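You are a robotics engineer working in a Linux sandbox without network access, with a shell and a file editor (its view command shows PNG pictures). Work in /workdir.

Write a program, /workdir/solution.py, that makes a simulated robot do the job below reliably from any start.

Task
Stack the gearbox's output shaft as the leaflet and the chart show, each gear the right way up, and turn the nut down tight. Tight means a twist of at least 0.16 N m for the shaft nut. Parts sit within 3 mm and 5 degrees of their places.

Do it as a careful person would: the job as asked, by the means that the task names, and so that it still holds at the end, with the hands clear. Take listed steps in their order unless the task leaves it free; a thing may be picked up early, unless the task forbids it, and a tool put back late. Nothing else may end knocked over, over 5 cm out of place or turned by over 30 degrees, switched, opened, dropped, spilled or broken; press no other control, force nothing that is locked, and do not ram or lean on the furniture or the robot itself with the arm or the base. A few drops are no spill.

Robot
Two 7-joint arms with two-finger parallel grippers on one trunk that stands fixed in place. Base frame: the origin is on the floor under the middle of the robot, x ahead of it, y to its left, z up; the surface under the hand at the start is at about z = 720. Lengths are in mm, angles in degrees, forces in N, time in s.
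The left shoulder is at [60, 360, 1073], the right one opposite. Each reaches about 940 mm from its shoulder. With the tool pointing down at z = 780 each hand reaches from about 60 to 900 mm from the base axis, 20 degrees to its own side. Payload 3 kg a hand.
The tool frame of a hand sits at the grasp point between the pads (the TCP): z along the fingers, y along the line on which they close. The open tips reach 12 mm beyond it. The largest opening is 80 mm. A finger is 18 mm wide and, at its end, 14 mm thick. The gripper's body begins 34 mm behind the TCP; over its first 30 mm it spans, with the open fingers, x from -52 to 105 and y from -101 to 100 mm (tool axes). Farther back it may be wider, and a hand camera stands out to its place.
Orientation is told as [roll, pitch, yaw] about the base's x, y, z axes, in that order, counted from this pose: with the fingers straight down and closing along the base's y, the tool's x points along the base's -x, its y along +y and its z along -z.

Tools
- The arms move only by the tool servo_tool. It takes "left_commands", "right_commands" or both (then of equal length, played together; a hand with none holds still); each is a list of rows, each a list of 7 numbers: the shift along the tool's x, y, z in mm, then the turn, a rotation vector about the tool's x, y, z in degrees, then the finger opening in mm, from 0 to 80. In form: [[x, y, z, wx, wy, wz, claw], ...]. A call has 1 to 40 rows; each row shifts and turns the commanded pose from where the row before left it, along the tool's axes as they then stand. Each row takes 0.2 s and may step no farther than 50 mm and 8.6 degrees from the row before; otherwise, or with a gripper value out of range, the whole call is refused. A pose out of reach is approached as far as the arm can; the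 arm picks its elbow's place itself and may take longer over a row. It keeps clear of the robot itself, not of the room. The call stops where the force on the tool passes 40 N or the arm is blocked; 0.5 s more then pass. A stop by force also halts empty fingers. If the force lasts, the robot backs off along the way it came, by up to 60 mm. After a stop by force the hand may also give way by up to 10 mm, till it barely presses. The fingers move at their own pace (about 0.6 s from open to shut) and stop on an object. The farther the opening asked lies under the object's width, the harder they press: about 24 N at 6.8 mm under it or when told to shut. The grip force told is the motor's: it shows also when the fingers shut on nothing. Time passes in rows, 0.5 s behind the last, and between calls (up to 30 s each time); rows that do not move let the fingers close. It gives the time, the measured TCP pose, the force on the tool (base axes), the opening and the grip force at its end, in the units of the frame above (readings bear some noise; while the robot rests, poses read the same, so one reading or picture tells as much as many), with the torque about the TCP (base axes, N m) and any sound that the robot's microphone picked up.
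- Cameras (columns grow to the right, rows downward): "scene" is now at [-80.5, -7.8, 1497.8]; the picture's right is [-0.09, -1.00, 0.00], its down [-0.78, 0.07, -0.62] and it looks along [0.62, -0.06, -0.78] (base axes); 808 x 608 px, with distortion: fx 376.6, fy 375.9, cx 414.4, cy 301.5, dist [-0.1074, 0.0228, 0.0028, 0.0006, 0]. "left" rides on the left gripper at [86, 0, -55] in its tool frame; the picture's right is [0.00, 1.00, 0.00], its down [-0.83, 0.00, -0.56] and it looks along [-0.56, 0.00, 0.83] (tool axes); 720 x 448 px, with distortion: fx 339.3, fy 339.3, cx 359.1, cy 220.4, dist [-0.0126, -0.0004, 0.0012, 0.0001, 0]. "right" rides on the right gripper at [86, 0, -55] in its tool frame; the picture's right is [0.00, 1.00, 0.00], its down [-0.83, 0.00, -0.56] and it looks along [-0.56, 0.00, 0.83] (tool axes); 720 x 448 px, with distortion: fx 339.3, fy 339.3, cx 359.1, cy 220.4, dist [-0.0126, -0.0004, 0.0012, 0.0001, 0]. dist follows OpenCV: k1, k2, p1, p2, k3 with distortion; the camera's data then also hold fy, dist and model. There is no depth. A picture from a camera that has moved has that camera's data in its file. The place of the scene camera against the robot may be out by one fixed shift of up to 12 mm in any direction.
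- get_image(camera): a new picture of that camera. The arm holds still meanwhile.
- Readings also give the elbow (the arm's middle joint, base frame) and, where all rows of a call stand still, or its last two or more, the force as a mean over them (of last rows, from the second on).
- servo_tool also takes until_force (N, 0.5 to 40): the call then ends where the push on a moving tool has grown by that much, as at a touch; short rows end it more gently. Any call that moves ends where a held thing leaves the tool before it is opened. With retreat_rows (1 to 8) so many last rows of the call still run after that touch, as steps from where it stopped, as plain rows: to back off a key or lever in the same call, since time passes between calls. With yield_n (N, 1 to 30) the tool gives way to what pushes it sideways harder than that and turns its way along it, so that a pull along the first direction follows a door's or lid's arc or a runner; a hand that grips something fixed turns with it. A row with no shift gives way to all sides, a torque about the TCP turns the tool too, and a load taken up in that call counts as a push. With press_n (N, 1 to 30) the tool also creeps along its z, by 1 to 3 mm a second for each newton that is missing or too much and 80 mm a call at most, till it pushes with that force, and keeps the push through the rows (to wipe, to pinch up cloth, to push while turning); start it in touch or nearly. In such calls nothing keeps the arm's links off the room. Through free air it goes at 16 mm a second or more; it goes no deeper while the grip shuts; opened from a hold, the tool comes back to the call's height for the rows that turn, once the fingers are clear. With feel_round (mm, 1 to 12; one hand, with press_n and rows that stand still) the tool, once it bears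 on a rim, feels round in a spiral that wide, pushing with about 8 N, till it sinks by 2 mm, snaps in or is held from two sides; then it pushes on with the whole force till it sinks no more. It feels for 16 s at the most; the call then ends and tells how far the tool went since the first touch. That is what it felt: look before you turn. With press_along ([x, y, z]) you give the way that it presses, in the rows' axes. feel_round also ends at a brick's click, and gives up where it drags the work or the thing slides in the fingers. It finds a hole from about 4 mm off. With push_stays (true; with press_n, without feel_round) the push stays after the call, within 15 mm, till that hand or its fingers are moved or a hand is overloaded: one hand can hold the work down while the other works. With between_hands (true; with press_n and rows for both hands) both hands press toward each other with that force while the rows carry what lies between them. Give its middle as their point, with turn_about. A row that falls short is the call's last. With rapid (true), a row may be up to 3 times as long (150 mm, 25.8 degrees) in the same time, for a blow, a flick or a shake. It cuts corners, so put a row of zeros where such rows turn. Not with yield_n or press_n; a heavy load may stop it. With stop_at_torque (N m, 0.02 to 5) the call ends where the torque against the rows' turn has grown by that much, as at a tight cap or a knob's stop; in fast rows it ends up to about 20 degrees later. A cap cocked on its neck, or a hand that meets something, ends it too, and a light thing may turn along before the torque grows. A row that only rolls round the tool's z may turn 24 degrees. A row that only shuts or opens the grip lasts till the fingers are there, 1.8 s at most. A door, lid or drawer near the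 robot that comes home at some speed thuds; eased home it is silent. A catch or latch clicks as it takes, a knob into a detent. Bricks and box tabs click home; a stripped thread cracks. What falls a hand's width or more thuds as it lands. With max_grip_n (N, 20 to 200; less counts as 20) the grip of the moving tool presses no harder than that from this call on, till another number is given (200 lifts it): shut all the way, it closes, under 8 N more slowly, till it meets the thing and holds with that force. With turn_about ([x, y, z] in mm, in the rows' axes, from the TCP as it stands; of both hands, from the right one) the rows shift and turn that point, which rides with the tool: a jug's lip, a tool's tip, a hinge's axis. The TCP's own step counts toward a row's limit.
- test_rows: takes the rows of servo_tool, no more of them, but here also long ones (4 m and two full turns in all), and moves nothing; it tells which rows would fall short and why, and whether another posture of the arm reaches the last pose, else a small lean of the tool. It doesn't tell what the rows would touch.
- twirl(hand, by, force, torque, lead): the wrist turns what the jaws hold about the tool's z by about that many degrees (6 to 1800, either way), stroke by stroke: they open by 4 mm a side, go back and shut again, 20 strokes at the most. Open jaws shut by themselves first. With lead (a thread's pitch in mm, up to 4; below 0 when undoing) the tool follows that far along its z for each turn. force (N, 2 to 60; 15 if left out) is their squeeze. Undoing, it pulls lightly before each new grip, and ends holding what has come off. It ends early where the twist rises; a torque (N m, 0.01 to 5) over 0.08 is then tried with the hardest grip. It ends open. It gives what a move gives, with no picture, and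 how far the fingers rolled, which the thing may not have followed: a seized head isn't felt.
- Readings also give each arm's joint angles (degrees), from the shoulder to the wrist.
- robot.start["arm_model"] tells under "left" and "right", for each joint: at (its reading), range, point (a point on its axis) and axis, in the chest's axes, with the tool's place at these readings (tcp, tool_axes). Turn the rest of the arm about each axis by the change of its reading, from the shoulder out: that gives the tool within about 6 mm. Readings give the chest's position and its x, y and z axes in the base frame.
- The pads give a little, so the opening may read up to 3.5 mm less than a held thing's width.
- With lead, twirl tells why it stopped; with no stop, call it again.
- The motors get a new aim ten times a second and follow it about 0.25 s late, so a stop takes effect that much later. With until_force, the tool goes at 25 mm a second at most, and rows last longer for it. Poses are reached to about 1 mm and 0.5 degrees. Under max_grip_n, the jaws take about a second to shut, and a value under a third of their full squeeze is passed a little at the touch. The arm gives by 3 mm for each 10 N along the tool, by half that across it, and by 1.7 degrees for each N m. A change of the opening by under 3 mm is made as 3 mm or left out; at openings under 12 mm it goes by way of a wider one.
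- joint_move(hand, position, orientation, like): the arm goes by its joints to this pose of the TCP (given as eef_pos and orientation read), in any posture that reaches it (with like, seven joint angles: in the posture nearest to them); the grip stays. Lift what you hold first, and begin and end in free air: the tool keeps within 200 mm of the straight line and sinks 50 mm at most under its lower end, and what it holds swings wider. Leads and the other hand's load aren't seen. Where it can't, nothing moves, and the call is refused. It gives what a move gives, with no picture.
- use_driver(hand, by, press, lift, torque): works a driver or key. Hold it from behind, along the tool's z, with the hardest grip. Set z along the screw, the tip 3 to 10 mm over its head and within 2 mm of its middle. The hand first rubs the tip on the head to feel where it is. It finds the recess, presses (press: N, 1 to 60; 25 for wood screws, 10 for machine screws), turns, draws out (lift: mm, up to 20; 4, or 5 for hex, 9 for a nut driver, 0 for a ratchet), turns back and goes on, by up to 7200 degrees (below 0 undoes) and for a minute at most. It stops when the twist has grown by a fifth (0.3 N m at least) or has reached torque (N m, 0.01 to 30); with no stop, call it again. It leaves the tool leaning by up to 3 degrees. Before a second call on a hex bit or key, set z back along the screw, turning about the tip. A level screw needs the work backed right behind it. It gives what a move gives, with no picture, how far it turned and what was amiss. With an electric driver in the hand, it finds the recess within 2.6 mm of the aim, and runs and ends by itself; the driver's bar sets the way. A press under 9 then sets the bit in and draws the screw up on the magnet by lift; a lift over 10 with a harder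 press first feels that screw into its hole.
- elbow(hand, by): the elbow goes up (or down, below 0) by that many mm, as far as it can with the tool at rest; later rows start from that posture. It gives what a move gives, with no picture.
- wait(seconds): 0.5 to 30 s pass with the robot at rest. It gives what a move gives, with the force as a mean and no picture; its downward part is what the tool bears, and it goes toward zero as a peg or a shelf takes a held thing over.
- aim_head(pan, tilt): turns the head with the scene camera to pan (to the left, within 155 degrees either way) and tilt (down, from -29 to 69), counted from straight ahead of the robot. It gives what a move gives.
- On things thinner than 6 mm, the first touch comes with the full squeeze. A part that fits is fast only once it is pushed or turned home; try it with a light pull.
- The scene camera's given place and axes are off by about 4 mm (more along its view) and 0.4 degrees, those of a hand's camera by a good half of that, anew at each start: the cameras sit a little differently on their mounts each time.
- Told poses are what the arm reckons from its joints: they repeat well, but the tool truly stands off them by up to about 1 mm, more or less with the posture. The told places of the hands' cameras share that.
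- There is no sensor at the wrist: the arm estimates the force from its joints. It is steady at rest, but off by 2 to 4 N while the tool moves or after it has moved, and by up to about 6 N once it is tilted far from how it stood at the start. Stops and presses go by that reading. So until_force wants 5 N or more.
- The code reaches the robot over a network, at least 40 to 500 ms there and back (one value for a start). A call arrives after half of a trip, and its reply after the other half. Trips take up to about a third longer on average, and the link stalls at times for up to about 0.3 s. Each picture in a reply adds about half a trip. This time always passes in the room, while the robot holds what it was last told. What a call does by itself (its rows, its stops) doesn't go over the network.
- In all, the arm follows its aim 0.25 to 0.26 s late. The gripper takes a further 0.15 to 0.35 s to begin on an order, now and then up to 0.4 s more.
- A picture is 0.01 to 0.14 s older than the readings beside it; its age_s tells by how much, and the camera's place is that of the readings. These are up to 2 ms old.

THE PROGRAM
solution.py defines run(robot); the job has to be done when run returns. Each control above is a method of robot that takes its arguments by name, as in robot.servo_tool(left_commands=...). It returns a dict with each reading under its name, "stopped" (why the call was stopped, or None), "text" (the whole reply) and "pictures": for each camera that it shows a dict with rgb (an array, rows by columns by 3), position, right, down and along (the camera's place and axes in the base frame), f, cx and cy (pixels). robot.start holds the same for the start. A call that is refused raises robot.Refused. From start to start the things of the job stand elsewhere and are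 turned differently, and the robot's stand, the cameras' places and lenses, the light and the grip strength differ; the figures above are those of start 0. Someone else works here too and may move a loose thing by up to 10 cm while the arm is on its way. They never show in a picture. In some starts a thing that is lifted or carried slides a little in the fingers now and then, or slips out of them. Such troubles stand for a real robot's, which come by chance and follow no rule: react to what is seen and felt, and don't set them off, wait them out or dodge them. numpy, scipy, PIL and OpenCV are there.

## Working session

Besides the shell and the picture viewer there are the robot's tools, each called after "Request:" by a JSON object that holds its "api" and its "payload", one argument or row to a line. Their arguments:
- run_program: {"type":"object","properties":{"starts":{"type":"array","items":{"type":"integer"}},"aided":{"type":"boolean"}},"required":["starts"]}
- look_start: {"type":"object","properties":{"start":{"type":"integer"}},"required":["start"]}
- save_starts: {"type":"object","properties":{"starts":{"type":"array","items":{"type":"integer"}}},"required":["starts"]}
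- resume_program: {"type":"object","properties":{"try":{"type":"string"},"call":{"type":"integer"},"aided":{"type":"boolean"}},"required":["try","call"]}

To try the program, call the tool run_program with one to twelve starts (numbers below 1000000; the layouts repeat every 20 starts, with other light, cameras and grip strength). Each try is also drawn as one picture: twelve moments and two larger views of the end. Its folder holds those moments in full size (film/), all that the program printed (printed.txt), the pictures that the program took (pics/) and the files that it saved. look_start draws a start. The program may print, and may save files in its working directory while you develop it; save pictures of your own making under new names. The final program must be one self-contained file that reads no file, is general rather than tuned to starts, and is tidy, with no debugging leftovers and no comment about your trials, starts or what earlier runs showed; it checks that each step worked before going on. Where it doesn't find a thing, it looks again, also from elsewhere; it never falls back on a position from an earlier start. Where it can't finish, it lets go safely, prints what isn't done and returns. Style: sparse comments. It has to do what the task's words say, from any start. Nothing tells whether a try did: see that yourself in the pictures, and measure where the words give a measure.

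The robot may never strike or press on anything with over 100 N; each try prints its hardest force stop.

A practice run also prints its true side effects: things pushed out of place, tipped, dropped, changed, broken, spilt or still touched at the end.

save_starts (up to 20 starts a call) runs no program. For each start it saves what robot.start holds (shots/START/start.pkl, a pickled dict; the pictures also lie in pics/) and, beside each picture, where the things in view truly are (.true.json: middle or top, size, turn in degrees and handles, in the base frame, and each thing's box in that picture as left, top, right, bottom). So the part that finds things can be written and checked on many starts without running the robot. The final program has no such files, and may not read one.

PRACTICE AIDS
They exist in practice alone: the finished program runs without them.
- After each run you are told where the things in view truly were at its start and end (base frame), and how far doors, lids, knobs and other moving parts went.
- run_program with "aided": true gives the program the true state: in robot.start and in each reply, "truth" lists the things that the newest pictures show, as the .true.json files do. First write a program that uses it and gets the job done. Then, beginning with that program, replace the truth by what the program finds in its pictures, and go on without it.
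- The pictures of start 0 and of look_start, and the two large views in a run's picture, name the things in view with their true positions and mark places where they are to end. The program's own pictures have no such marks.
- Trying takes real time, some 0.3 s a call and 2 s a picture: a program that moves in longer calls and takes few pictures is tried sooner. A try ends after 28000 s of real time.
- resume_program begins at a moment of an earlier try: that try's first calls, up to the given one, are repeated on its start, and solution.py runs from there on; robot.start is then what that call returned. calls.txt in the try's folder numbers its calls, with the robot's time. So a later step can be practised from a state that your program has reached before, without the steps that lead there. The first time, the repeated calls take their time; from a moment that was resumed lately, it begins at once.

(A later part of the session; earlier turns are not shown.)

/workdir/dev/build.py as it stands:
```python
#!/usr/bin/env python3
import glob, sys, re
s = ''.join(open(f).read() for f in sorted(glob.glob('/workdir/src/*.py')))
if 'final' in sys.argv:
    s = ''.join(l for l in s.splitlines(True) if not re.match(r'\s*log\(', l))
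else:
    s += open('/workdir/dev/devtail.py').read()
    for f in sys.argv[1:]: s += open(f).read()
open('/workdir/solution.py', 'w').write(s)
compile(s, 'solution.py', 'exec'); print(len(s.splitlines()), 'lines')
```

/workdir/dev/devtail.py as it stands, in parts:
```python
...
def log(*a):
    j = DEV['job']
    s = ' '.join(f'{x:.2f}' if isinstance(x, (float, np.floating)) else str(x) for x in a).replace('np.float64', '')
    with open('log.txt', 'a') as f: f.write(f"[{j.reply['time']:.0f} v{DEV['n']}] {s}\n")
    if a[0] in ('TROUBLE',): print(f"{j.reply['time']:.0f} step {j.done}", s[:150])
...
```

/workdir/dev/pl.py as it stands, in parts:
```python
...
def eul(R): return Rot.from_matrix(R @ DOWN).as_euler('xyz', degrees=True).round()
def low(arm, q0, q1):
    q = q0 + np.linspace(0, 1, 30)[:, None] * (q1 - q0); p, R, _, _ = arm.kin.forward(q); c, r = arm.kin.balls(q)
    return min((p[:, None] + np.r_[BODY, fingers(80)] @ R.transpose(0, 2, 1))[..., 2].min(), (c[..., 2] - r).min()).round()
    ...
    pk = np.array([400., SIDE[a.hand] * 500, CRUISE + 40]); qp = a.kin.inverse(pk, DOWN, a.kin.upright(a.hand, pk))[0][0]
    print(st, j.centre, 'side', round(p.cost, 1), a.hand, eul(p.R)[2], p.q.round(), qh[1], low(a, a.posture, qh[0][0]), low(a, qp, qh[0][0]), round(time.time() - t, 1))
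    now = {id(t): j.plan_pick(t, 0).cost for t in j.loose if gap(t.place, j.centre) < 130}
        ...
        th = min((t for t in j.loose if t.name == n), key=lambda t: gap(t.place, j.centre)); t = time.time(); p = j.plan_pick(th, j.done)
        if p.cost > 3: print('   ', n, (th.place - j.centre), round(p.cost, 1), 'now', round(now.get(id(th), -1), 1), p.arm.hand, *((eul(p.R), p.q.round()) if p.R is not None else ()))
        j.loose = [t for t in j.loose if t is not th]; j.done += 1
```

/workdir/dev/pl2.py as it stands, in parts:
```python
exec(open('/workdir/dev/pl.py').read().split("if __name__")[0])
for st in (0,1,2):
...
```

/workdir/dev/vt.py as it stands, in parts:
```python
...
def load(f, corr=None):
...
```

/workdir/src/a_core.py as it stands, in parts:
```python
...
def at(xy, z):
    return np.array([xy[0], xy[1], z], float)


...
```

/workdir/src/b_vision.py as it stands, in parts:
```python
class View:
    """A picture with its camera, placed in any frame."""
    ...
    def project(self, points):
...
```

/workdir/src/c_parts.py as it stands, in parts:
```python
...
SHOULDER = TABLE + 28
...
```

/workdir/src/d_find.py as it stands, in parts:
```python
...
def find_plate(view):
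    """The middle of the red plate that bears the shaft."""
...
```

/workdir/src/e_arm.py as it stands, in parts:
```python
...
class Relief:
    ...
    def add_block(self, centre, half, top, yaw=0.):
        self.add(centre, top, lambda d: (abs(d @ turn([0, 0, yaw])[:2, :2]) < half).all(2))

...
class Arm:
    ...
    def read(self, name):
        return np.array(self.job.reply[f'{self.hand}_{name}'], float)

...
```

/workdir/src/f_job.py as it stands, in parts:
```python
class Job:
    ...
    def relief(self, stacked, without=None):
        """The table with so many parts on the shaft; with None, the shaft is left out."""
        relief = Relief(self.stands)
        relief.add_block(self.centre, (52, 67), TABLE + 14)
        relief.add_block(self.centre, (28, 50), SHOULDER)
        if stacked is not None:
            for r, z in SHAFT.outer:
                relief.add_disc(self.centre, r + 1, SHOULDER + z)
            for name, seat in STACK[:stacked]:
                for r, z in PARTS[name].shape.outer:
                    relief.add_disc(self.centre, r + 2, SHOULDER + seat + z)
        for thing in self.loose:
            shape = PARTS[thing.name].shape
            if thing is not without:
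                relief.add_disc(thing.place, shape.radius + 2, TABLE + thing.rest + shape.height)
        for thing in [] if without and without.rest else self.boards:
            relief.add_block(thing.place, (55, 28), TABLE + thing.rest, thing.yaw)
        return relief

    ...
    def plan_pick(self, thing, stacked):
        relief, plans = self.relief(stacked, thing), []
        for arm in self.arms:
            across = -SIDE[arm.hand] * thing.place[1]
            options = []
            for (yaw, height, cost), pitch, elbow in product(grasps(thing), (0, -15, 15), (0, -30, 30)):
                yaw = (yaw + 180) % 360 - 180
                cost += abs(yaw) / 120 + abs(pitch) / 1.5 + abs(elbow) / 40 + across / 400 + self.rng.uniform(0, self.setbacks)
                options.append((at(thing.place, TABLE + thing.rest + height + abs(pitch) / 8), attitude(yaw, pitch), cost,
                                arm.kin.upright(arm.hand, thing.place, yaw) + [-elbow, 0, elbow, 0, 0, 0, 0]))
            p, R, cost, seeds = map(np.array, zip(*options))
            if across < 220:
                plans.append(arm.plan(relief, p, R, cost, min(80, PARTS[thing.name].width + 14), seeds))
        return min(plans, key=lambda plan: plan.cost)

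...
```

View /workdir/v/a.png

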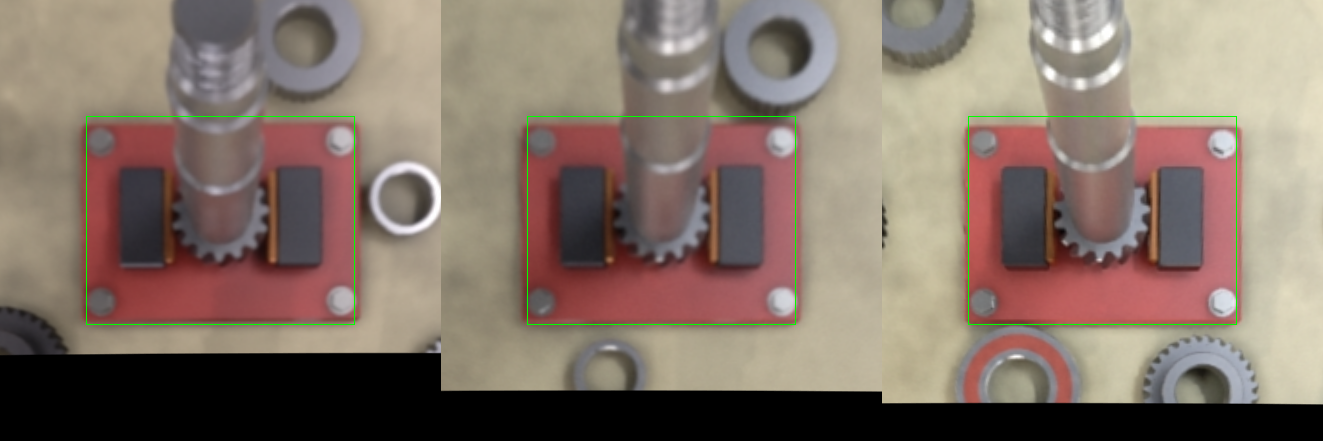

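```bash
cd /workdir && cat > dev/ss.py <<'E'
exec(open('/workdir/dev/vt.py').read()); import json
old = np.load('/workdir/dev/shafts.npy') - [7, 0]; out=[]
for st in range(20):
    s = pickle.load(open(f'/workdir/shots/{st}/start.pkl', 'rb')); v = View(s['pictures']['scene'])
    T = json.load(open(f'/workdir/shots/{st}/pics/000_scene.true.json'))['things']
    key = [k for k in T[0] if 'box' in k][0]
    P = np.array([t['centre'] for t in T]); U = np.array([t[key] for t in T]).reshape(-1, 2, 2).mean(1) - 0.5
    d = least_squares(lambda d: (v.project(P + at(d, 0)) - U).ravel(), [0, 0], loss='soft_l1').x
    out.append(find_plate(v) - d); print(st, out[-1] - old[st], end=' | ')
np.save('/workdir/dev/shafts2.npy', np.array(out))
E
OMP_NUM_THREADS=1 python3 dev/ss.py
```

```text
0 [-3.3   0.77] | 1 [7.49 3.15] | 2 [ 2.59 -6.26] | 3 [-11.3    2.45] | 4 [ 14.55 -14.37] | 5 [12.77  9.33] | 6 [-1.97  6.26] | 7 [-8.2  -7.54] | 8 [ 0.68 -8.41] | 9 [-10.01  -7.11] | 10 [4.95 4.11] | 11 [14.24  0.07] | 12 [ 2.82 -5.9 ] | 13 [2.64 8.08] | 14 [ 9.25 -6.23] | 15 [1.41 1.21] | 16 [ 0.9  -6.59] | 17 [ 7.77 -8.23] | 18 [11.6  12.47] | 19 [10.92 -9.78] | 
```

```bash
cd /workdir && python3 - <<'E'
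import numpy as np
np.save('dev/shafts2.npy', np.load('dev/shafts2.npy')+[3.5,0.5])
s=open('dev/pl.py').read()
s=s.replace("np.load('/workdir/dev/shafts.npy') - [7, 0]","np.load('/workdir/dev/shafts2.npy')").replace("< 130}","< 170}").replace("print(st, j.centre, 'side', round(p.cost, 1), a.hand, eul(p.R)[2], p.q.round(), qh[1], low(a, a.posture, qh[0][0]), low(a, qp, qh[0][0]), round(time.time() - t, 1))","print(st, 'side', round(p.cost, 1), a.hand, eul(p.R)[2], p.q.round())").replace("p.cost > 3","p.cost > 4").replace("(th.place - j.centre),","(th.place - j.centre).round(),")
open('dev/pl.py','w').write(s)
s=open('src/f_job.py').read()
s=s.replace("(52, 67)","(50, 69)").replace("(0, -15, 15)","(0, -13, 13, -26, 26)").replace("abs(pitch) / 1.5","6 * (pitch != 0) + abs(pitch) / 6").replace("< 130:","< 170:")
s=s.replace("relief.add_block(self.centre, (28, 50), SHOULDER)","relief.add_block(self.centre, (25, 48), SHOULDER - 3)")
open('src/f_job.py','w').write(s)
E
export OMP_NUM_THREADS=1; (python3 dev/pl.py 0 1 2 3 4 5 6 7 8 9 > v/p1.txt 2>&1 &) ; python3 dev/pl.py 10 11 12 13 14 15 16 17 18 19 > v/p2.txt 2>&1; sleep 15; cat v/p1.txt v/p2.txt | tr -s ' '
```

```text
0 side 2.3 right 170.0 [ 59. 43. -8. 119. -110. 62. -16.]
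1 side 5.8 right -40.0 [18. 69. 21. 71. 49. 81. 45.]
 second gear [-173. 251.] 10.2 now -1 left [ 0. 0. -75.] [ 7. 19. -29. 170. -54. -11. -41.]
 spacer [-161. -425.] 4.5 now -1 right [0. 0. 0.] [ 17. 22. 0. 169. 0. -12. 17.]
 nut washer [ 35. -119.] 7.6 now 1.7 right [ 0. 0. -29.] [ 40. 42. 0. 110. 0. 28. 69.]
2 side 2.3 right 170.0 [ 75. 54. -29. 104. -97. 47. -20.]
3 side 2.3 left -170.0 [ 66. 47. -13. 111. -103. 59. -20.]
 hub [ 90. -43.] 10.5 now 10.5 right [ 0. 26. 15.] [23. 58. 1. 76. 3. 72. 7.]
 spacer [ 10. -93.] 9.9 now 1.7 right [ 0. -13. 90.] [ 11. 37. 12. 127. 22. 13. -91.]
4 side 5.8 right -60.0 [ 6. 61. 13. 83. 60. 79. 38.]
 hub [104. 3.] 10.2 now 10.2 left [ 0. 13. 30.] [23. 66. 7. 64. 6. 58. 53.]
5 side 2.3 right 170.0 [ 65. 36. -6. 136. -107. 69. -7.]
 needle bearing [-137. 317.] 9.7 now -1 left [ 0. 0. -105.] [ 38. 22. -29. 170. -49. -14. -46.]
 small bearing [-153. -347.] 12.3 now -1 right [ 0. 26. 0.] [ -7. 18. -1. 164. -8. 24. -0.]
6 side 5.9 right -40.0 [ 9. 69. 21. 72. 43. 88. 43.]
7 side 2.3 right 170.0 [ 72. 59. -31. 96. -96. 42. -23.]
8 side 2.3 left -170.0 [ 61. 47. -16. 112. -110. 55. -16.]
 spacer [144. -54.] 15.1 now 12.2 right [ 0. 13. -15.] [21. 73. 2. 50. 6. 68. 34.]
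9 side 2.3 left -170.0 [ 61. 47. -16. 112. -110. 55. -16.]
10 side 5.8 right -70.0 [ 3. 64. 17. 81. 63. 72. 41.]
 third gear [87. 41.] 8.3 now 0.8 left [ 0. 0. -165.] [ 33. 62. -10. 72. 12. 48. -145.]
 spacer [104. -66.] 11.3 now 8.8 right [ 0. 13. -180.] [ 13. 60. 12. 81. -30. 30. -137.]
11 side 2.3 right 170.0 [ 83. 55. -23. 99. -83. 56. -29.]
12 side 5.8 left 60.0 [ 7. 64. 19. 80. 58. 74. 42.]
 fourth gear [ 88. -41.] 11.1 now 10.9 right [ 0. -26. 120.] [ 11. 54. 9. 87. 25. 49. -121.]
13 side 5.8 right -50.0 [14. 75. 19. 59. 51. 84. 49.]
 large bearing [ 92. -24.] 16.8 now 16.8 left [ 0. 26. 15.] [23. 67. -5. 60. 20. 76. 27.]
14 side 2.3 right 170.0 [ 81. 47. -23. 117. -95. 55. -17.]
15 side 5.9 right -50.0 [ 6. 51. 11. 102. 55. 82. 28.]
16 side 5.8 right -50.0 [14. 66. 17. 77. 56. 79. 42.]
 hub [124. -8.] 8.9 now 4.0 left [ 0. 13. 0.] [25. 55. -3. 84. 10. 54. 17.]
17 side 2.4 left -170.0 [ 52. 40. -18. 129. -129. 58. -3.]
 hub [ 83. -57.] 10.4 now 10.3 left [ 0. 26. 0.] [23. 66. -3. 61. 12. 78. 16.]
 spacer [-77. 27.] 12.1 now 0.6 right [ 0. -26. 0.] [ 66. 54. -17. 96. -26. 18. 81.]
18 side 5.8 right -70.0 [ 3. 64. 17. 81. 64. 72. 41.]
 fourth gear [-84. -50.] 8.3 now 0.4 right [ 0. -13. 30.] [ 32. 38. -1. 124. -1. 5. 3.]
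19 side 5.9 left 60.0 [ 5. 55. 15. 97. 62. 75. 33.]
 large bearing [134. -71.] 8.0 now 8.0 right [ 0. 13. 0.] [23. 58. 1. 78. 5. 57. 21.]
```

```bash
cd /workdir && dev/build.py
```

```text
1042 lines
```

Request:
{"api": "run_program", "payload": {
  "starts": [0,3,5,13],
  "aided": true
}}

```text
start 0: the program ran to its end; ended at 340 s after 234 calls; force stops 0; side effects: none; picture: runs/010_start0/film.png
truly, at the start (base frame, mm): large ball bearing middle [391.0, 72.0, 728.0], turned -147.0 degrees; thrust washer middle [691.0, -267.0, 735.0], turned -72.0 degrees; needle bearing middle [446.0, -93.0, 734.0], turned 102.0 degrees; first gear middle [536.0, -305.0, 734.0], turned -171.0 degrees; brass synchro ring middle [697.0, 224.0, 737.0], turned -80.0 degrees; synchro hub middle [605.0, 115.0, 728.0], turned 155.0 degrees; shift sleeve middle [542.0, -439.0, 730.0], turned 165.0 degrees; brass synchro ring middle [681.0, 317.0, 737.0], turned -80.0 degrees; needle bearing middle [572.0, -88.0, 734.0], turned -71.0 degrees; second gear middle [507.0, 319.0, 734.0], turned -106.0 degrees; thrust washer middle [666.0, 406.0, 735.0], turned -80.0 degrees; third gear middle [496.0, 150.0, 731.0], turned -14.0 degrees; spacer ring middle [702.0, -361.0, 726.0], turned 92.0 degrees; fourth gear middle [645.0, -78.0, 730.0], turned -106.0 degrees; small ball bearing middle [373.0, -357.0, 727.0], turned 100.0 degrees; nut washer middle [664.0, -186.0, 734.0], turned -72.0 degrees
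truly, at the end (base frame, mm): large ball bearing middle [545.0, 0.0, 756.0], turned -144.0 degrees; needle bearing middle [446.0, -93.0, 734.0], turned 102.0 degrees; first gear middle [544.0, 1.0, 782.0], turned 167.0 degrees; brass synchro ring middle [697.0, 224.0, 737.0], turned -80.0 degrees; synchro hub middle [605.0, 115.0, 728.0], turned 155.0 degrees; shift sleeve middle [542.0, -439.0, 730.0], turned 165.0 degrees; brass synchro ring middle [681.0, 317.0, 737.0], turned -80.0 degrees; needle bearing middle [545.0, 0.0, 783.0], turned -166.0 degrees; second gear middle [507.0, 319.0, 734.0], turned -106.0 degrees; thrust washer middle [666.0, 406.0, 735.0], turned -80.0 degrees; third gear middle [496.0, 150.0, 731.0], turned -14.0 degrees; spacer ring middle [702.0, -361.0, 726.0], turned 92.0 degrees; fourth gear middle [645.0, -78.0, 730.0], turned -106.0 degrees; small ball bearing middle [373.0, -357.0, 727.0], turned 100.0 degrees; nut washer middle [665.0, -186.0, 734.0], turned -71.0 degrees; shaft nut middle [441.0, -295.0, 726.0], turned -37.0 degrees
230 step 3 TROUBLE stopped (right hand): the held thing left the tool; the commanded pose is now the measured one
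305 step 3 TROUBLE the right arm fell short
332 step 3 TROUBLE no first gear was found
Stopped: no first gear was found. Not done: first gear, brass ring, hub, sleeve, brass ring, needle bearing, second gear, thrust washer, third gear, spacer, fourth gear, small bearing, nut washer, nut

start 3: the program ran to its end; ended at 220 s after 152 calls; force stops 0; side effects: none; picture: runs/010_start3/film.png
truly, at the start (base frame, mm): large ball bearing middle [509.0, 303.0, 728.0], turned 50.0 degrees; thrust washer middle [681.0, -334.0, 735.0], turned -106.0 degrees; needle bearing middle [385.0, -37.0, 734.0], turned 164.0 degrees; first gear middle [536.0, -328.0, 734.0], turned -84.0 degrees; brass synchro ring middle [663.0, 177.0, 737.0], turned -102.0 degrees; synchro hub middle [635.0, -92.0, 728.0], turned 92.0 degrees; shift sleeve middle [480.0, -497.0, 730.0], turned -83.0 degrees; brass synchro ring middle [683.0, 269.0, 737.0], turned -102.0 degrees; needle bearing middle [586.0, 84.0, 734.0], turned 129.0 degrees; second gear middle [469.0, 184.0, 734.0], turned 114.0 degrees; thrust washer middle [702.0, 357.0, 735.0], turned -102.0 degrees; third gear middle [469.0, 60.0, 731.0], turned 135.0 degrees; spacer ring middle [555.0, -142.0, 726.0], turned 51.0 degrees; fourth gear middle [461.0, -175.0, 730.0], turned 87.0 degrees; small ball bearing middle [368.0, -376.0, 727.0], turned -62.0 degrees; nut washer middle [705.0, -253.0, 734.0], turned -106.0 degrees
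truly, at the end (base frame, mm): large ball bearing middle [545.0, -50.0, 756.0], turned 49.0 degrees; thrust washer middle [681.0, -335.0, 735.0], turned -106.0 degrees; needle bearing middle [385.0, -37.0, 734.0], turned 164.0 degrees; first gear middle [536.0, -328.0, 734.0], turned -84.0 degrees; brass synchro ring middle [663.0, 177.0, 737.0], turned -102.0 degrees; synchro hub middle [635.0, -92.0, 728.0], turned 92.0 degrees; shift sleeve middle [480.0, -497.0, 730.0], turned -83.0 degrees; brass synchro ring middle [683.0, 269.0, 737.0], turned -102.0 degrees; needle bearing middle [586.0, 84.0, 734.0], turned 129.0 degrees; second gear middle [469.0, 184.0, 734.0], turned 114.0 degrees; thrust washer middle [702.0, 357.0, 735.0], turned -102.0 degrees; third gear middle [469.0, 60.0, 731.0], turned 135.0 degrees; spacer ring middle [423.0, -276.0, 726.0], turned -39.0 degrees; fourth gear middle [461.0, -175.0, 730.0], turned 87.0 degrees; small ball bearing middle [368.0, -376.0, 727.0], turned -62.0 degrees; nut washer middle [705.0, -253.0, 734.0], turned -106.0 degrees
143 step 1 TROUBLE the fingers met something beside the thrust washer
178 step 1 TROUBLE the fingers met something beside the thrust washer
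213 step 1 TROUBLE the fingers met something beside the thrust washer
Stopped: the fingers met something beside the thrust washer. Not done: thrust washer, needle bearing, first gear, brass ring, hub, sleeve, brass ring, needle bearing, second gear, thrust washer, third gear, spacer, fourth gear, small bearing, nut washer, nut

start 5: the program ran to its end; ended at 261 s after 180 calls; force stops 0; side effects: none; picture: runs/010_start5/film.png
truly, at the start (base frame, mm): large ball bearing middle [472.0, 432.0, 728.0], turned -121.0 degrees; thrust washer middle [599.0, -309.0, 735.0], turned -87.0 degrees; needle bearing middle [307.0, -123.0, 734.0], turned -123.0 degrees; first gear middle [407.0, -306.0, 734.0], turned -172.0 degrees; brass synchro ring middle [559.0, 72.0, 737.0], turned -91.0 degrees; synchro hub middle [274.0, 129.0, 728.0], turned -100.0 degrees; shift sleeve middle [486.0, -437.0, 730.0], turned 130.0 degrees; brass synchro ring middle [561.0, 167.0, 737.0], turned -91.0 degrees; needle bearing middle [308.0, 269.0, 734.0], turned -159.0 degrees; second gear middle [391.0, 200.0, 734.0], turned -11.0 degrees; thrust washer middle [562.0, 257.0, 735.0], turned -91.0 degrees; third gear middle [373.0, 59.0, 731.0], turned -144.0 degrees; spacer ring middle [502.0, -172.0, 726.0], turned -45.0 degrees; fourth gear middle [392.0, -157.0, 730.0], turned 67.0 degrees; small ball bearing middle [292.0, -395.0, 727.0], turned 102.0 degrees; nut washer middle [594.0, -224.0, 734.0], turned -87.0 degrees
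truly, at the end (base frame, mm): large ball bearing middle [445.0, -50.0, 756.0], turned -164.0 degrees; thrust washer middle [600.0, -307.0, 735.0], turned -87.0 degrees; needle bearing middle [307.0, -123.0, 734.0], turned -123.0 degrees; first gear middle [407.0, -306.0, 734.0], turned -172.0 degrees; brass synchro ring middle [559.0, 72.0, 737.0], turned -91.0 degrees; synchro hub middle [274.0, 129.0, 728.0], turned -100.0 degrees; shift sleeve middle [486.0, -437.0, 730.0], turned 130.0 degrees; brass synchro ring middle [561.0, 167.0, 737.0], turned -91.0 degrees; needle bearing middle [308.0, 269.0, 734.0], turned -159.0 degrees; second gear middle [391.0, 200.0, 734.0], turned -11.0 degrees; thrust washer middle [562.0, 257.0, 735.0], turned -91.0 degrees; third gear middle [373.0, 59.0, 731.0], turned -144.0 degrees; spacer ring middle [502.0, -172.0, 726.0], turned -45.0 degrees; fourth gear middle [392.0, -157.0, 730.0], turned 67.0 degrees; small ball bearing middle [292.0, -395.0, 727.0], turned 102.0 degrees; nut washer middle [594.0, -222.0, 734.0], turned -87.0 degrees
57 step 0 TROUBLE the large bearing is not where it was
178 step 1 TROUBLE the fingers met something beside the thrust washer
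216 step 1 TROUBLE the fingers met something beside the thrust washer
253 step 1 TROUBLE the fingers met something beside the thrust washer
Stopped: the fingers met something beside the thrust washer. Not done: thrust washer, needle bearing, first gear, brass ring, hub, sleeve, brass ring, needle bearing, second gear, thrust washer, third gear, spacer, fourth gear, small bearing, nut washer, nut

start 13: the program crashed; ended at 360 s after 232 calls; force stops 0; side effects: none; picture: runs/010_start13/film.png
truly, at the start (base frame, mm): large ball bearing middle [687.0, 77.0, 728.0], turned 5.0 degrees; thrust washer middle [666.0, -96.0, 735.0], turned -88.0 degrees; needle bearing middle [759.0, 236.0, 734.0], turned 2.0 degrees; first gear middle [562.0, -186.0, 734.0], turned 6.0 degrees; brass synchro ring middle [658.0, 322.0, 737.0], turned -124.0 degrees; synchro hub middle [451.0, 267.0, 728.0], turned 2.0 degrees; shift sleeve middle [429.0, 26.0, 730.0], turned 70.0 degrees; brass synchro ring middle [710.0, 401.0, 737.0], turned -124.0 degrees; needle bearing middle [567.0, 421.0, 734.0], turned -170.0 degrees; second gear middle [474.0, 360.0, 734.0], turned 174.0 degrees; thrust washer middle [760.0, 476.0, 735.0], turned -124.0 degrees; third gear middle [532.0, 258.0, 731.0], turned 4.0 degrees; spacer ring middle [454.0, 126.0, 726.0], turned -128.0 degrees; fourth gear middle [530.0, -36.0, 730.0], turned -63.0 degrees; small ball bearing middle [441.0, -161.0, 727.0], turned 146.0 degrees; nut washer middle [663.0, -11.0, 734.0], turned -88.0 degrees
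truly, at the end (base frame, mm): large ball bearing middle [595.0, 100.0, 756.0], turned 171.0 degrees; thrust washer middle [596.0, 100.0, 840.0], turned -91.0 degrees; needle bearing middle [759.0, 236.0, 734.0], turned 2.0 degrees; first gear middle [562.0, -186.0, 734.0], turned 6.0 degrees; brass synchro ring middle [658.0, 322.0, 737.0], turned -124.0 degrees; synchro hub middle [451.0, 267.0, 728.0], turned 2.0 degrees; shift sleeve middle [429.0, 26.0, 730.0], turned 70.0 degrees; brass synchro ring middle [710.0, 401.0, 737.0], turned -124.0 degrees; needle bearing middle [567.0, 421.0, 734.0], turned -170.0 degrees; second gear middle [474.0, 360.0, 734.0], turned 174.0 degrees; thrust washer middle [761.0, 476.0, 735.0], turned -124.0 degrees; third gear middle [532.0, 258.0, 731.0], turned 4.0 degrees; spacer ring middle [454.0, 126.0, 726.0], turned -128.0 degrees; fourth gear middle [530.0, -36.0, 730.0], turned -63.0 degrees; small ball bearing middle [441.0, -161.0, 727.0], turned 146.0 degrees; nut washer middle [664.0, -9.0, 734.0], turned -88.0 degrees
75 step 0 TROUBLE stopped (left hand): the held thing left the tool; the commanded pose is now the measured one
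217 step 1 TROUBLE the fingers met something beside the thrust washer
258 step 1 TROUBLE the fingers met something beside the thrust washer
357 step 1 TROUBLE the left arm fell short
Stopped: the left arm fell short. Not done: thrust washer, needle bearing, first gear, brass ring, hub, sleeve, brass ring, needle bearing, second gear, thrust washer, third gear, spacer, fourth gear, small bearing, nut washer, nut
Traceback (most recent call last):
  File "solution.py", line 1013, in run
    job.work()
    ~~~~~~~~^^
  File "solution.py", line 1000, in work
    self.add(*STACK[self.done])
    ~~~~~~~~^^^^^^^^^^^^^^^^^^^
  File "solution.py", line 972, in add
    self.seat_sideways(name, seat)
    ~~~~~~~~~~~~~~~~~~^^^^^^^^^^^^
  File "solution.py", line 926, in seat_sideways
    arm.settle(point, shaft)
    ~~~~~~~~~~^^^^^^^^^^^^^^
  File "solution.py", line 604, in settle
    self.line(at(target - Q @ point - np.sum(misses, 0) / (len(misses) + 0.5), p[2] + self.job.rng.uniform(0, 2)), Q)
    ~~~~~~~~~^^^^^^^^^^^^^^^^^^^^^^^^^^^^^^^^^^^^^^^^^^^^^^^^^^^^^^^^^^^^^^^^^^^^^^^^^^^^^^^^^^^^^^^^^^^^^^^^^^^^^^^^
  File "solution.py", line 557, in line
    raise Trouble(f'the {self.hand} arm fell short')
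<run_path>.Trouble: the left arm fell short

During handling of the above exception, another exception occurred:

Traceback (most recent call last):
  File "solution.py", line 1016, in run
    job.back_off()
    ~~~~~~~~~~~~^^
  File "solution.py", line 983, in back_off
    arm.line(p + 10 * UP - 60 * unit(R[:, 2] * [1, 1, 0]), step=15)
    ~~~~~~~~^^^^^^^^^^^^^^^^^^^^^^^^^^^^^^^^^^^^^^^^^^^^^^^^^^^^^^^
  File "solution.py", line 557, in line
    raise Trouble(f'the {self.hand} arm fell short')
<run_path>.Trouble: the left arm fell short
```

```bash
cd /workdir; cat > dev/lg <<'E'
#!/bin/bash
# usage: lg run start [grep -E pattern]
grep -E "${3:-.}" /workdir/runs/$1_start$2/log.txt | tr -s ' ' | sed "s/\[ /[/g; s/ \]/]/g; s/'//g" | cut -c1-${W:-230}
E
chmod +x dev/lg; dev/lg 010 0
```

```text
[15 v6] cal left [-0.53 -2.49 0.01] [-0.05 0.01 0.] [544.62 0.28 748.29] [[-0.24, 0.11, -0.11], [0.54, 0.23, -1.07], [0.58, -0.09, -0.36], [-0.19, 0.0, 0.15], [0.43, -0.11, -0.04]] 0.48
[39 v15] cal right [2.18 -1.98 -2.16] [-0.09 -0.27 -0.] [544.48 0.24 748.14] [[-0.05, 0.17, 0.05], [0.5, 0.14, -0.13], [0.5, -0.15, -0.61], [0.11, -0.0, 0.0], [-0.06, -0.17, -0.05]] 0.44
[47 v18] stock 17 17 [14.59 13.73 11.02 21.94 10.95 18.79 11.34 10.95 11.02 20.46 13.73 13.04 6.01 9.02 12.78 8.51 4.33]
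[47 v18] plan large bearing [-154.39 72.69] left -0.18 [0. 0. 0.] [47. 28. -3. 145. 13. 7. 31.]
[63 v19] look [(large bearing, (13.4)), (spacer, (2.2))] [1.61 -0.51]
[68 v19] grip 61.6 23.7 [0.4 -0.3 1.2] [0.01 -0.22 -0.5] [50. 28.5 -5.3 144. 18.9 8.1 26.8]
[75 v20] hold [1.49 0.37 -2.51] [0.36 -0.19] 0.59
[80 v21] hold [0. 0. 0.] [0.36 -0.19] 0.58
[85 v21] release None [0.03 -0.28 143.71] [0.1 -1.4 -1.9]
[86 v22] scan [0.15 0.09 0.07 0.08 0.14 0.13 0.56 0.58 0.44 0.12 0.09 0.07 0.1 0.12] [-0.67 -0.41 88.15] 2.63
[86 v22] SEAT large bearing False [(large ball, [1.0, -0.0], 86.0, 2)]
[89 v22] side right 2.29 [0. 75. 170.] [58. 43. -7. 119. -111. 63. -16.]
[98 v23] sideshaft [-2.27 0.58 -1.82] [0.08 0.36] 0.41 [60.1 23. -3.8 131.6 -104.2 65.1 -25.]
[98 v23] scan [0.1 0.08 0.07 0.11 0.14 0.17 0.52 0.52 0.49 0.11 0.1 0.07 0.06 0.1] [-0.64 -0.08 87.07] 2.45
[102 v23] push [-0.25 -0.53 96.68] [0. 0. 96.07] [-1.7 -0.3 -1.] [0.39 -0.65 -0.02] [(large ball, [1.0, -0.0], 86.0, 2)]
[103 v23] push [-0.25 0.27 88.48] [0.13 0.26 88.07] [-0.9 0.6 0.1] [0.38 -0.31 -0.02] [(large ball, [1.0, -0.0], 86.0, 2)]
[104 v23] push [1.35 1.27 85.98] [0.25 0.13 80.07] [-1.5 0. 13.8] [0.2 -0.63 -0.03] [(large ball, [1.0, -0.0], 86.0, 2)]
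[106 v23] push [0.15 1.17 80.58] [-0.42 -0.51 72.79] [-2.3 0.6 18.7] [0.5 -0.44 0.13] [(large ball, [1.0, -0.0], 81.0, 3)]
[107 v23] push [0.25 1.07 75.48] [-0.5 -1.09 67.47] [-1.8 0.9 17.3] [0.28 -0.72 0.01] [(large ball, [1.0, -0.0], 76.0, 3)]
[108 v23] push [0.15 0.37 69.08] [-0.62 -1.63 61.59] [-3.4 0.9 18.6] [0.16 -0.51 0.09] [(large ball, [1.0, -0.0], 69.0, 3)]
[109 v23] push [-0.35 0.17 63.88] [-0.7 -1.81 56.23] [-2.8 0.5 17.6] [0.19 -0.68 0.16] [(large ball, [1.0, -0.0], 64.0, 3)]
[110 v23] push [-0.35 -0.03 57.58] [-0.52 -1.9 50.47] [-3.2 -0.1 18.3] [0.21 -0.66 0.18] [(large ball, [1.0, -0.0], 58.0, 3)]
[111 v23] push [-0.05 0.37 52.88] [-0.35 -1.88 44.99] [-2.1 0.1 17.4] [0.21 -0.72 0.38] [(large ball, [1.0, -0.0], 53.0, 3)]
[112 v23] push [-0.35 -0.53 47.18] [-0.32 -2.07 39.15] [-1.6 0.5 17.5] [0.18 -0.8 0.24] [(large ball, [1.0, -0.0], 47.0, 3)]
[114 v23] push [0.05 -0.13 40.88] [-0.15 -1.8 33.35] [-2.8 0.9 17.3] [0.08 -0.85 0.12] [(large ball, [1.0, -0.0], 41.0, 3)]
[115 v23] push [-0.05 -0.53 34.68] [-0.17 -1.74 27.47] [-1.9 -0.5 18.2] [0.31 -0.61 -0.01] [(large ball, [1.0, -0.0], 35.0, 3)]
[116 v23] push [-0.15 -0.33 29.68] [-0.14 -1.47 21.95] [-2.7 -0.2 18.4] [0.24 -0.58 -0.05] [(large ball, [1.0, -0.0], 30.0, 3)]
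[117 v23] push [-0.05 0.27 24.08] [-0.07 -1.31 16.51] [-2. 0.7 17.2] [0.24 -0.75 -0.14] [(large ball, [1.0, -0.0], 24.0, 3)]
[118 v23] push [0.35 0.47 18.18] [-0.04 -1.44 10.59] [-2.1 -0.2 16.9] [0.18 -0.77 0.15] [(large ball, [1.0, -0.0], 18.0, 3)]
[119 v23] push [0.45 -0.53 11.98] [-0.22 -1.68 4.55] [-3. 0.1 16.9] [0.25 -0.82 0.09] [(large ball, [1.0, -0.0], 12.0, 3)]
[121 v23] push [0.15 0.07 6.58] [-0.44 -1.41 -1.49] [-2.5 0.9 17.1] [0.25 -0.96 -0.03] [(large ball, [1.0, -0.0], 7.0, 3)]
[122 v23] push [-0.15 0.67 0.38] [-0.52 -1.45 -7.45] [-2. 0.3 19.5] [0.16 -0.84 0.] [(large ball, [1.0, -0.0], 0.0, 1)]
[123 v23] push [2.05 0.47 -0.02] [-0.44 -1.78 -12.45] [-1.9 0. 27.6] [-0.02 -0.99 -0.12] [(large ball, [1.0, -0.0], 0.0, 0)]
[124 v23] push [1.25 0.47 -0.22] [-1.47 -2.02 -14.21] [-0.8 0.4 33.2] [-0.1 -0.99 -0.16] [(large ball, [1.0, -0.0], 0.0, 0)]
[127 v24] sideshaft [-1.88 0.73 -2.42] [0.06 0.18] 0.43 [59.4 22.8 -2.7 132. -104.4 65.5 -24.7]
[127 v24] scan [0.55 0.5 0.28 0.13 0.08 0.08 0.09 0.09 0.08 0.08 0.07 0.07 0.07 0.55] [-0.78 -0.07 1.02] 0.80
[132 v24] plan thrust washer [148.29 -268.66] right -0.54 [0. 0. 16.] [8. 46. -0. 103. -0. 31. -8.]
[137 v25] look [(thrust washer, (9.4)), (hub, (3.2))] [-0.65 1.86]
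[142 v25] grip 50.8 23.9 [-0.6 -1.2 8.5] [1.49 0.06 4.2] [7.6 45.2 0.7 103.6 -0.9 30.8 -7.1]
[149 v26] hold [2.44 -0.47 3.21] [0.03 0.05] 0.54
[153 v27] hold [0. -0. 0.] [0.03 0.05] 0.51
[153 v27] release None [0. -0.15 144.54] [0.1 -0.6 -0.6]
[154 v28] scan [0.42 0.42 0.12 0.1 0.06 0.07 0.09 0.1 0.08 0.07 0.07 0.1 0.11 0.44] [-0.47 0.22 0.22] 0.54
[154 v28] SEAT thrust washer True [(thrust was, [1.0, -0.0], 16.0, 0), (large ball, [1.0, -0.0], 0.0, 0)]
[157 v28] plan needle bearing [29.79 -86.4] right 10.20 [0. -13. 90.] [17. 38. 10. 120. 19. 17. -83.]
[162 v29] look [(needle bearing, (16.2)), (nut, (0.0))] [-1.29 -0.96]
[167 v29] grip 35.3 24.1 [0.4 -0.4 0.4] [0.03 -0.68 0.77] [17.5 38. 9.9 120.6 19.4 17.3 -83.1]
[170 v29] aside needle bearing [-18.48 -174.24] 74.74
[182 v29] plan needle bearing [-18.48 -174.24] right -0.43 [0. 0. 0.] [22. 31. -0. 134. -0. 15. 22.]
[186 v30] look [(needle bearing, (11.5)), (large bearing, (0.0))] [0.6 -0.46]
[191 v30] grip 35.3 23.7 [-0.4 -0.3 0.2] [-0.5 -0.34 0.2] [21.4 30.8 0.2 134. -1.3 15.1 22.9]
[197 v31] hold [1.82 -0.3 -1.75] [-0.24 -0.23] 0.42
[202 v32] hold [0. 0. 0.] [-0.24 -0.23] 0.44
[212 v32] release None [0.35 -0.23 132.41] [0. -1.4 -0.6]
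[214 v33] scan [0.4 0.34 0.16 0.19 0.17 0.14 0.09 0.07 0.09 0.09 0.11 0.14 0.15 0.4] [-0.33 0.03 1.4] 1.27
[214 v33] SEAT needle bearing True [(needle bea, [1.0, -0.0], 19.5, 0), (thrust was, [1.0, -0.0], 16.0, 0)]
[216 v33] plan first gear [-7.36 -304.25] right -0.76 [0. 0. 0.] [7. 28. -0. 138. -0. 14. 7.]
[220 v34] look [(first gear, (15.1)), (second gear, (14.5))] [1.17 -0.69]
[226 v34] grip 49.3 23.5 [0. -0.2 1.1] [-0.18 0.31 0.2] [6.7 27.8 -0.1 138.3 -0.9 13.8 7.6]
[230 v34] TROUBLE stopped (right hand): the held thing left the tool; the commanded pose is now the measured one
[252 v40] stock 14 14 [20.43 11.14 18.76 11.44 11.14 8.32 18.3 13.29 13.56 5.92 9.51 12.73 8.59 4.64]
[252 v40] plan first gear [28.06 -138.7] right -0.06 [0. 0. 15.] [23. 35. -0. 123. -0. 22. 8.]
[262 v41] look [(first gear, (14.1)), (second gear, (13.9))] [-0.04 -0.38]
[267 v41] grip 49.3 24.2 [-0.7 -2.3 -0.2] [-0.39 0.34 0.2] [23.2 34.8 0.2 122.9 -1.1 22.3 9.5]
[273 v42] hold [0.12 -0.32 -1.16] [1. -0.33] 0.45
[278 v43] hold [1.18 -0.1 -0.47] [0.07 -0.12] 0.42
[286 v43] release None [0.08 0.07 122.42] [0.1 -1.6 -6.5]
[287 v44] scan [0.41 0.36 0.27 0.14 0.09 0.09 0.06 0.06 0.07 0.09 0.08 0.09 0.14 0.41] [-0.92 -0.3 2.74] 1.86
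[287 v44] SEAT first gear False [(needle bea, [1.0, -0.0], 20.5, 0), (first gear, [-0.0, -0.0], 19.5, 0)]
[290 v44] side right 0.86 [-0. 75. -60.] [2. 52. 19. 99. 60. 73. 35.]
[295 v45] sideshaft [0.67 -1.04 -1.68] [-0.2 -0.06] 0.49 [-3.2 42.4 18.7 101.3 57.8 80.8 40.1]
[295 v45] scan [0.44 0.4 0.3 0.25 0.1 0.08 0.09 0.08 0.12 0.09 0.08 0.09 0.08 0.44] [1.34 -1.33 3.99] 2.20
[302 v45] nudge 49.3 [1.6 -1.3 -0.6] [(first gear, [-0.0, 1.0], 19.5, 0), (needle bea, [1.0, -0.0], 19.5, 0)]
[305 v45] TROUBLE the right arm fell short
[332 v51] stock 13 14 [12.05 10.49 19.07 11.11 10.49 8.29 15.15 12.43 13.36 6.06 9.07 12.82 8.34 4.57]
[332 v51] TROUBLE no first gear was found
```

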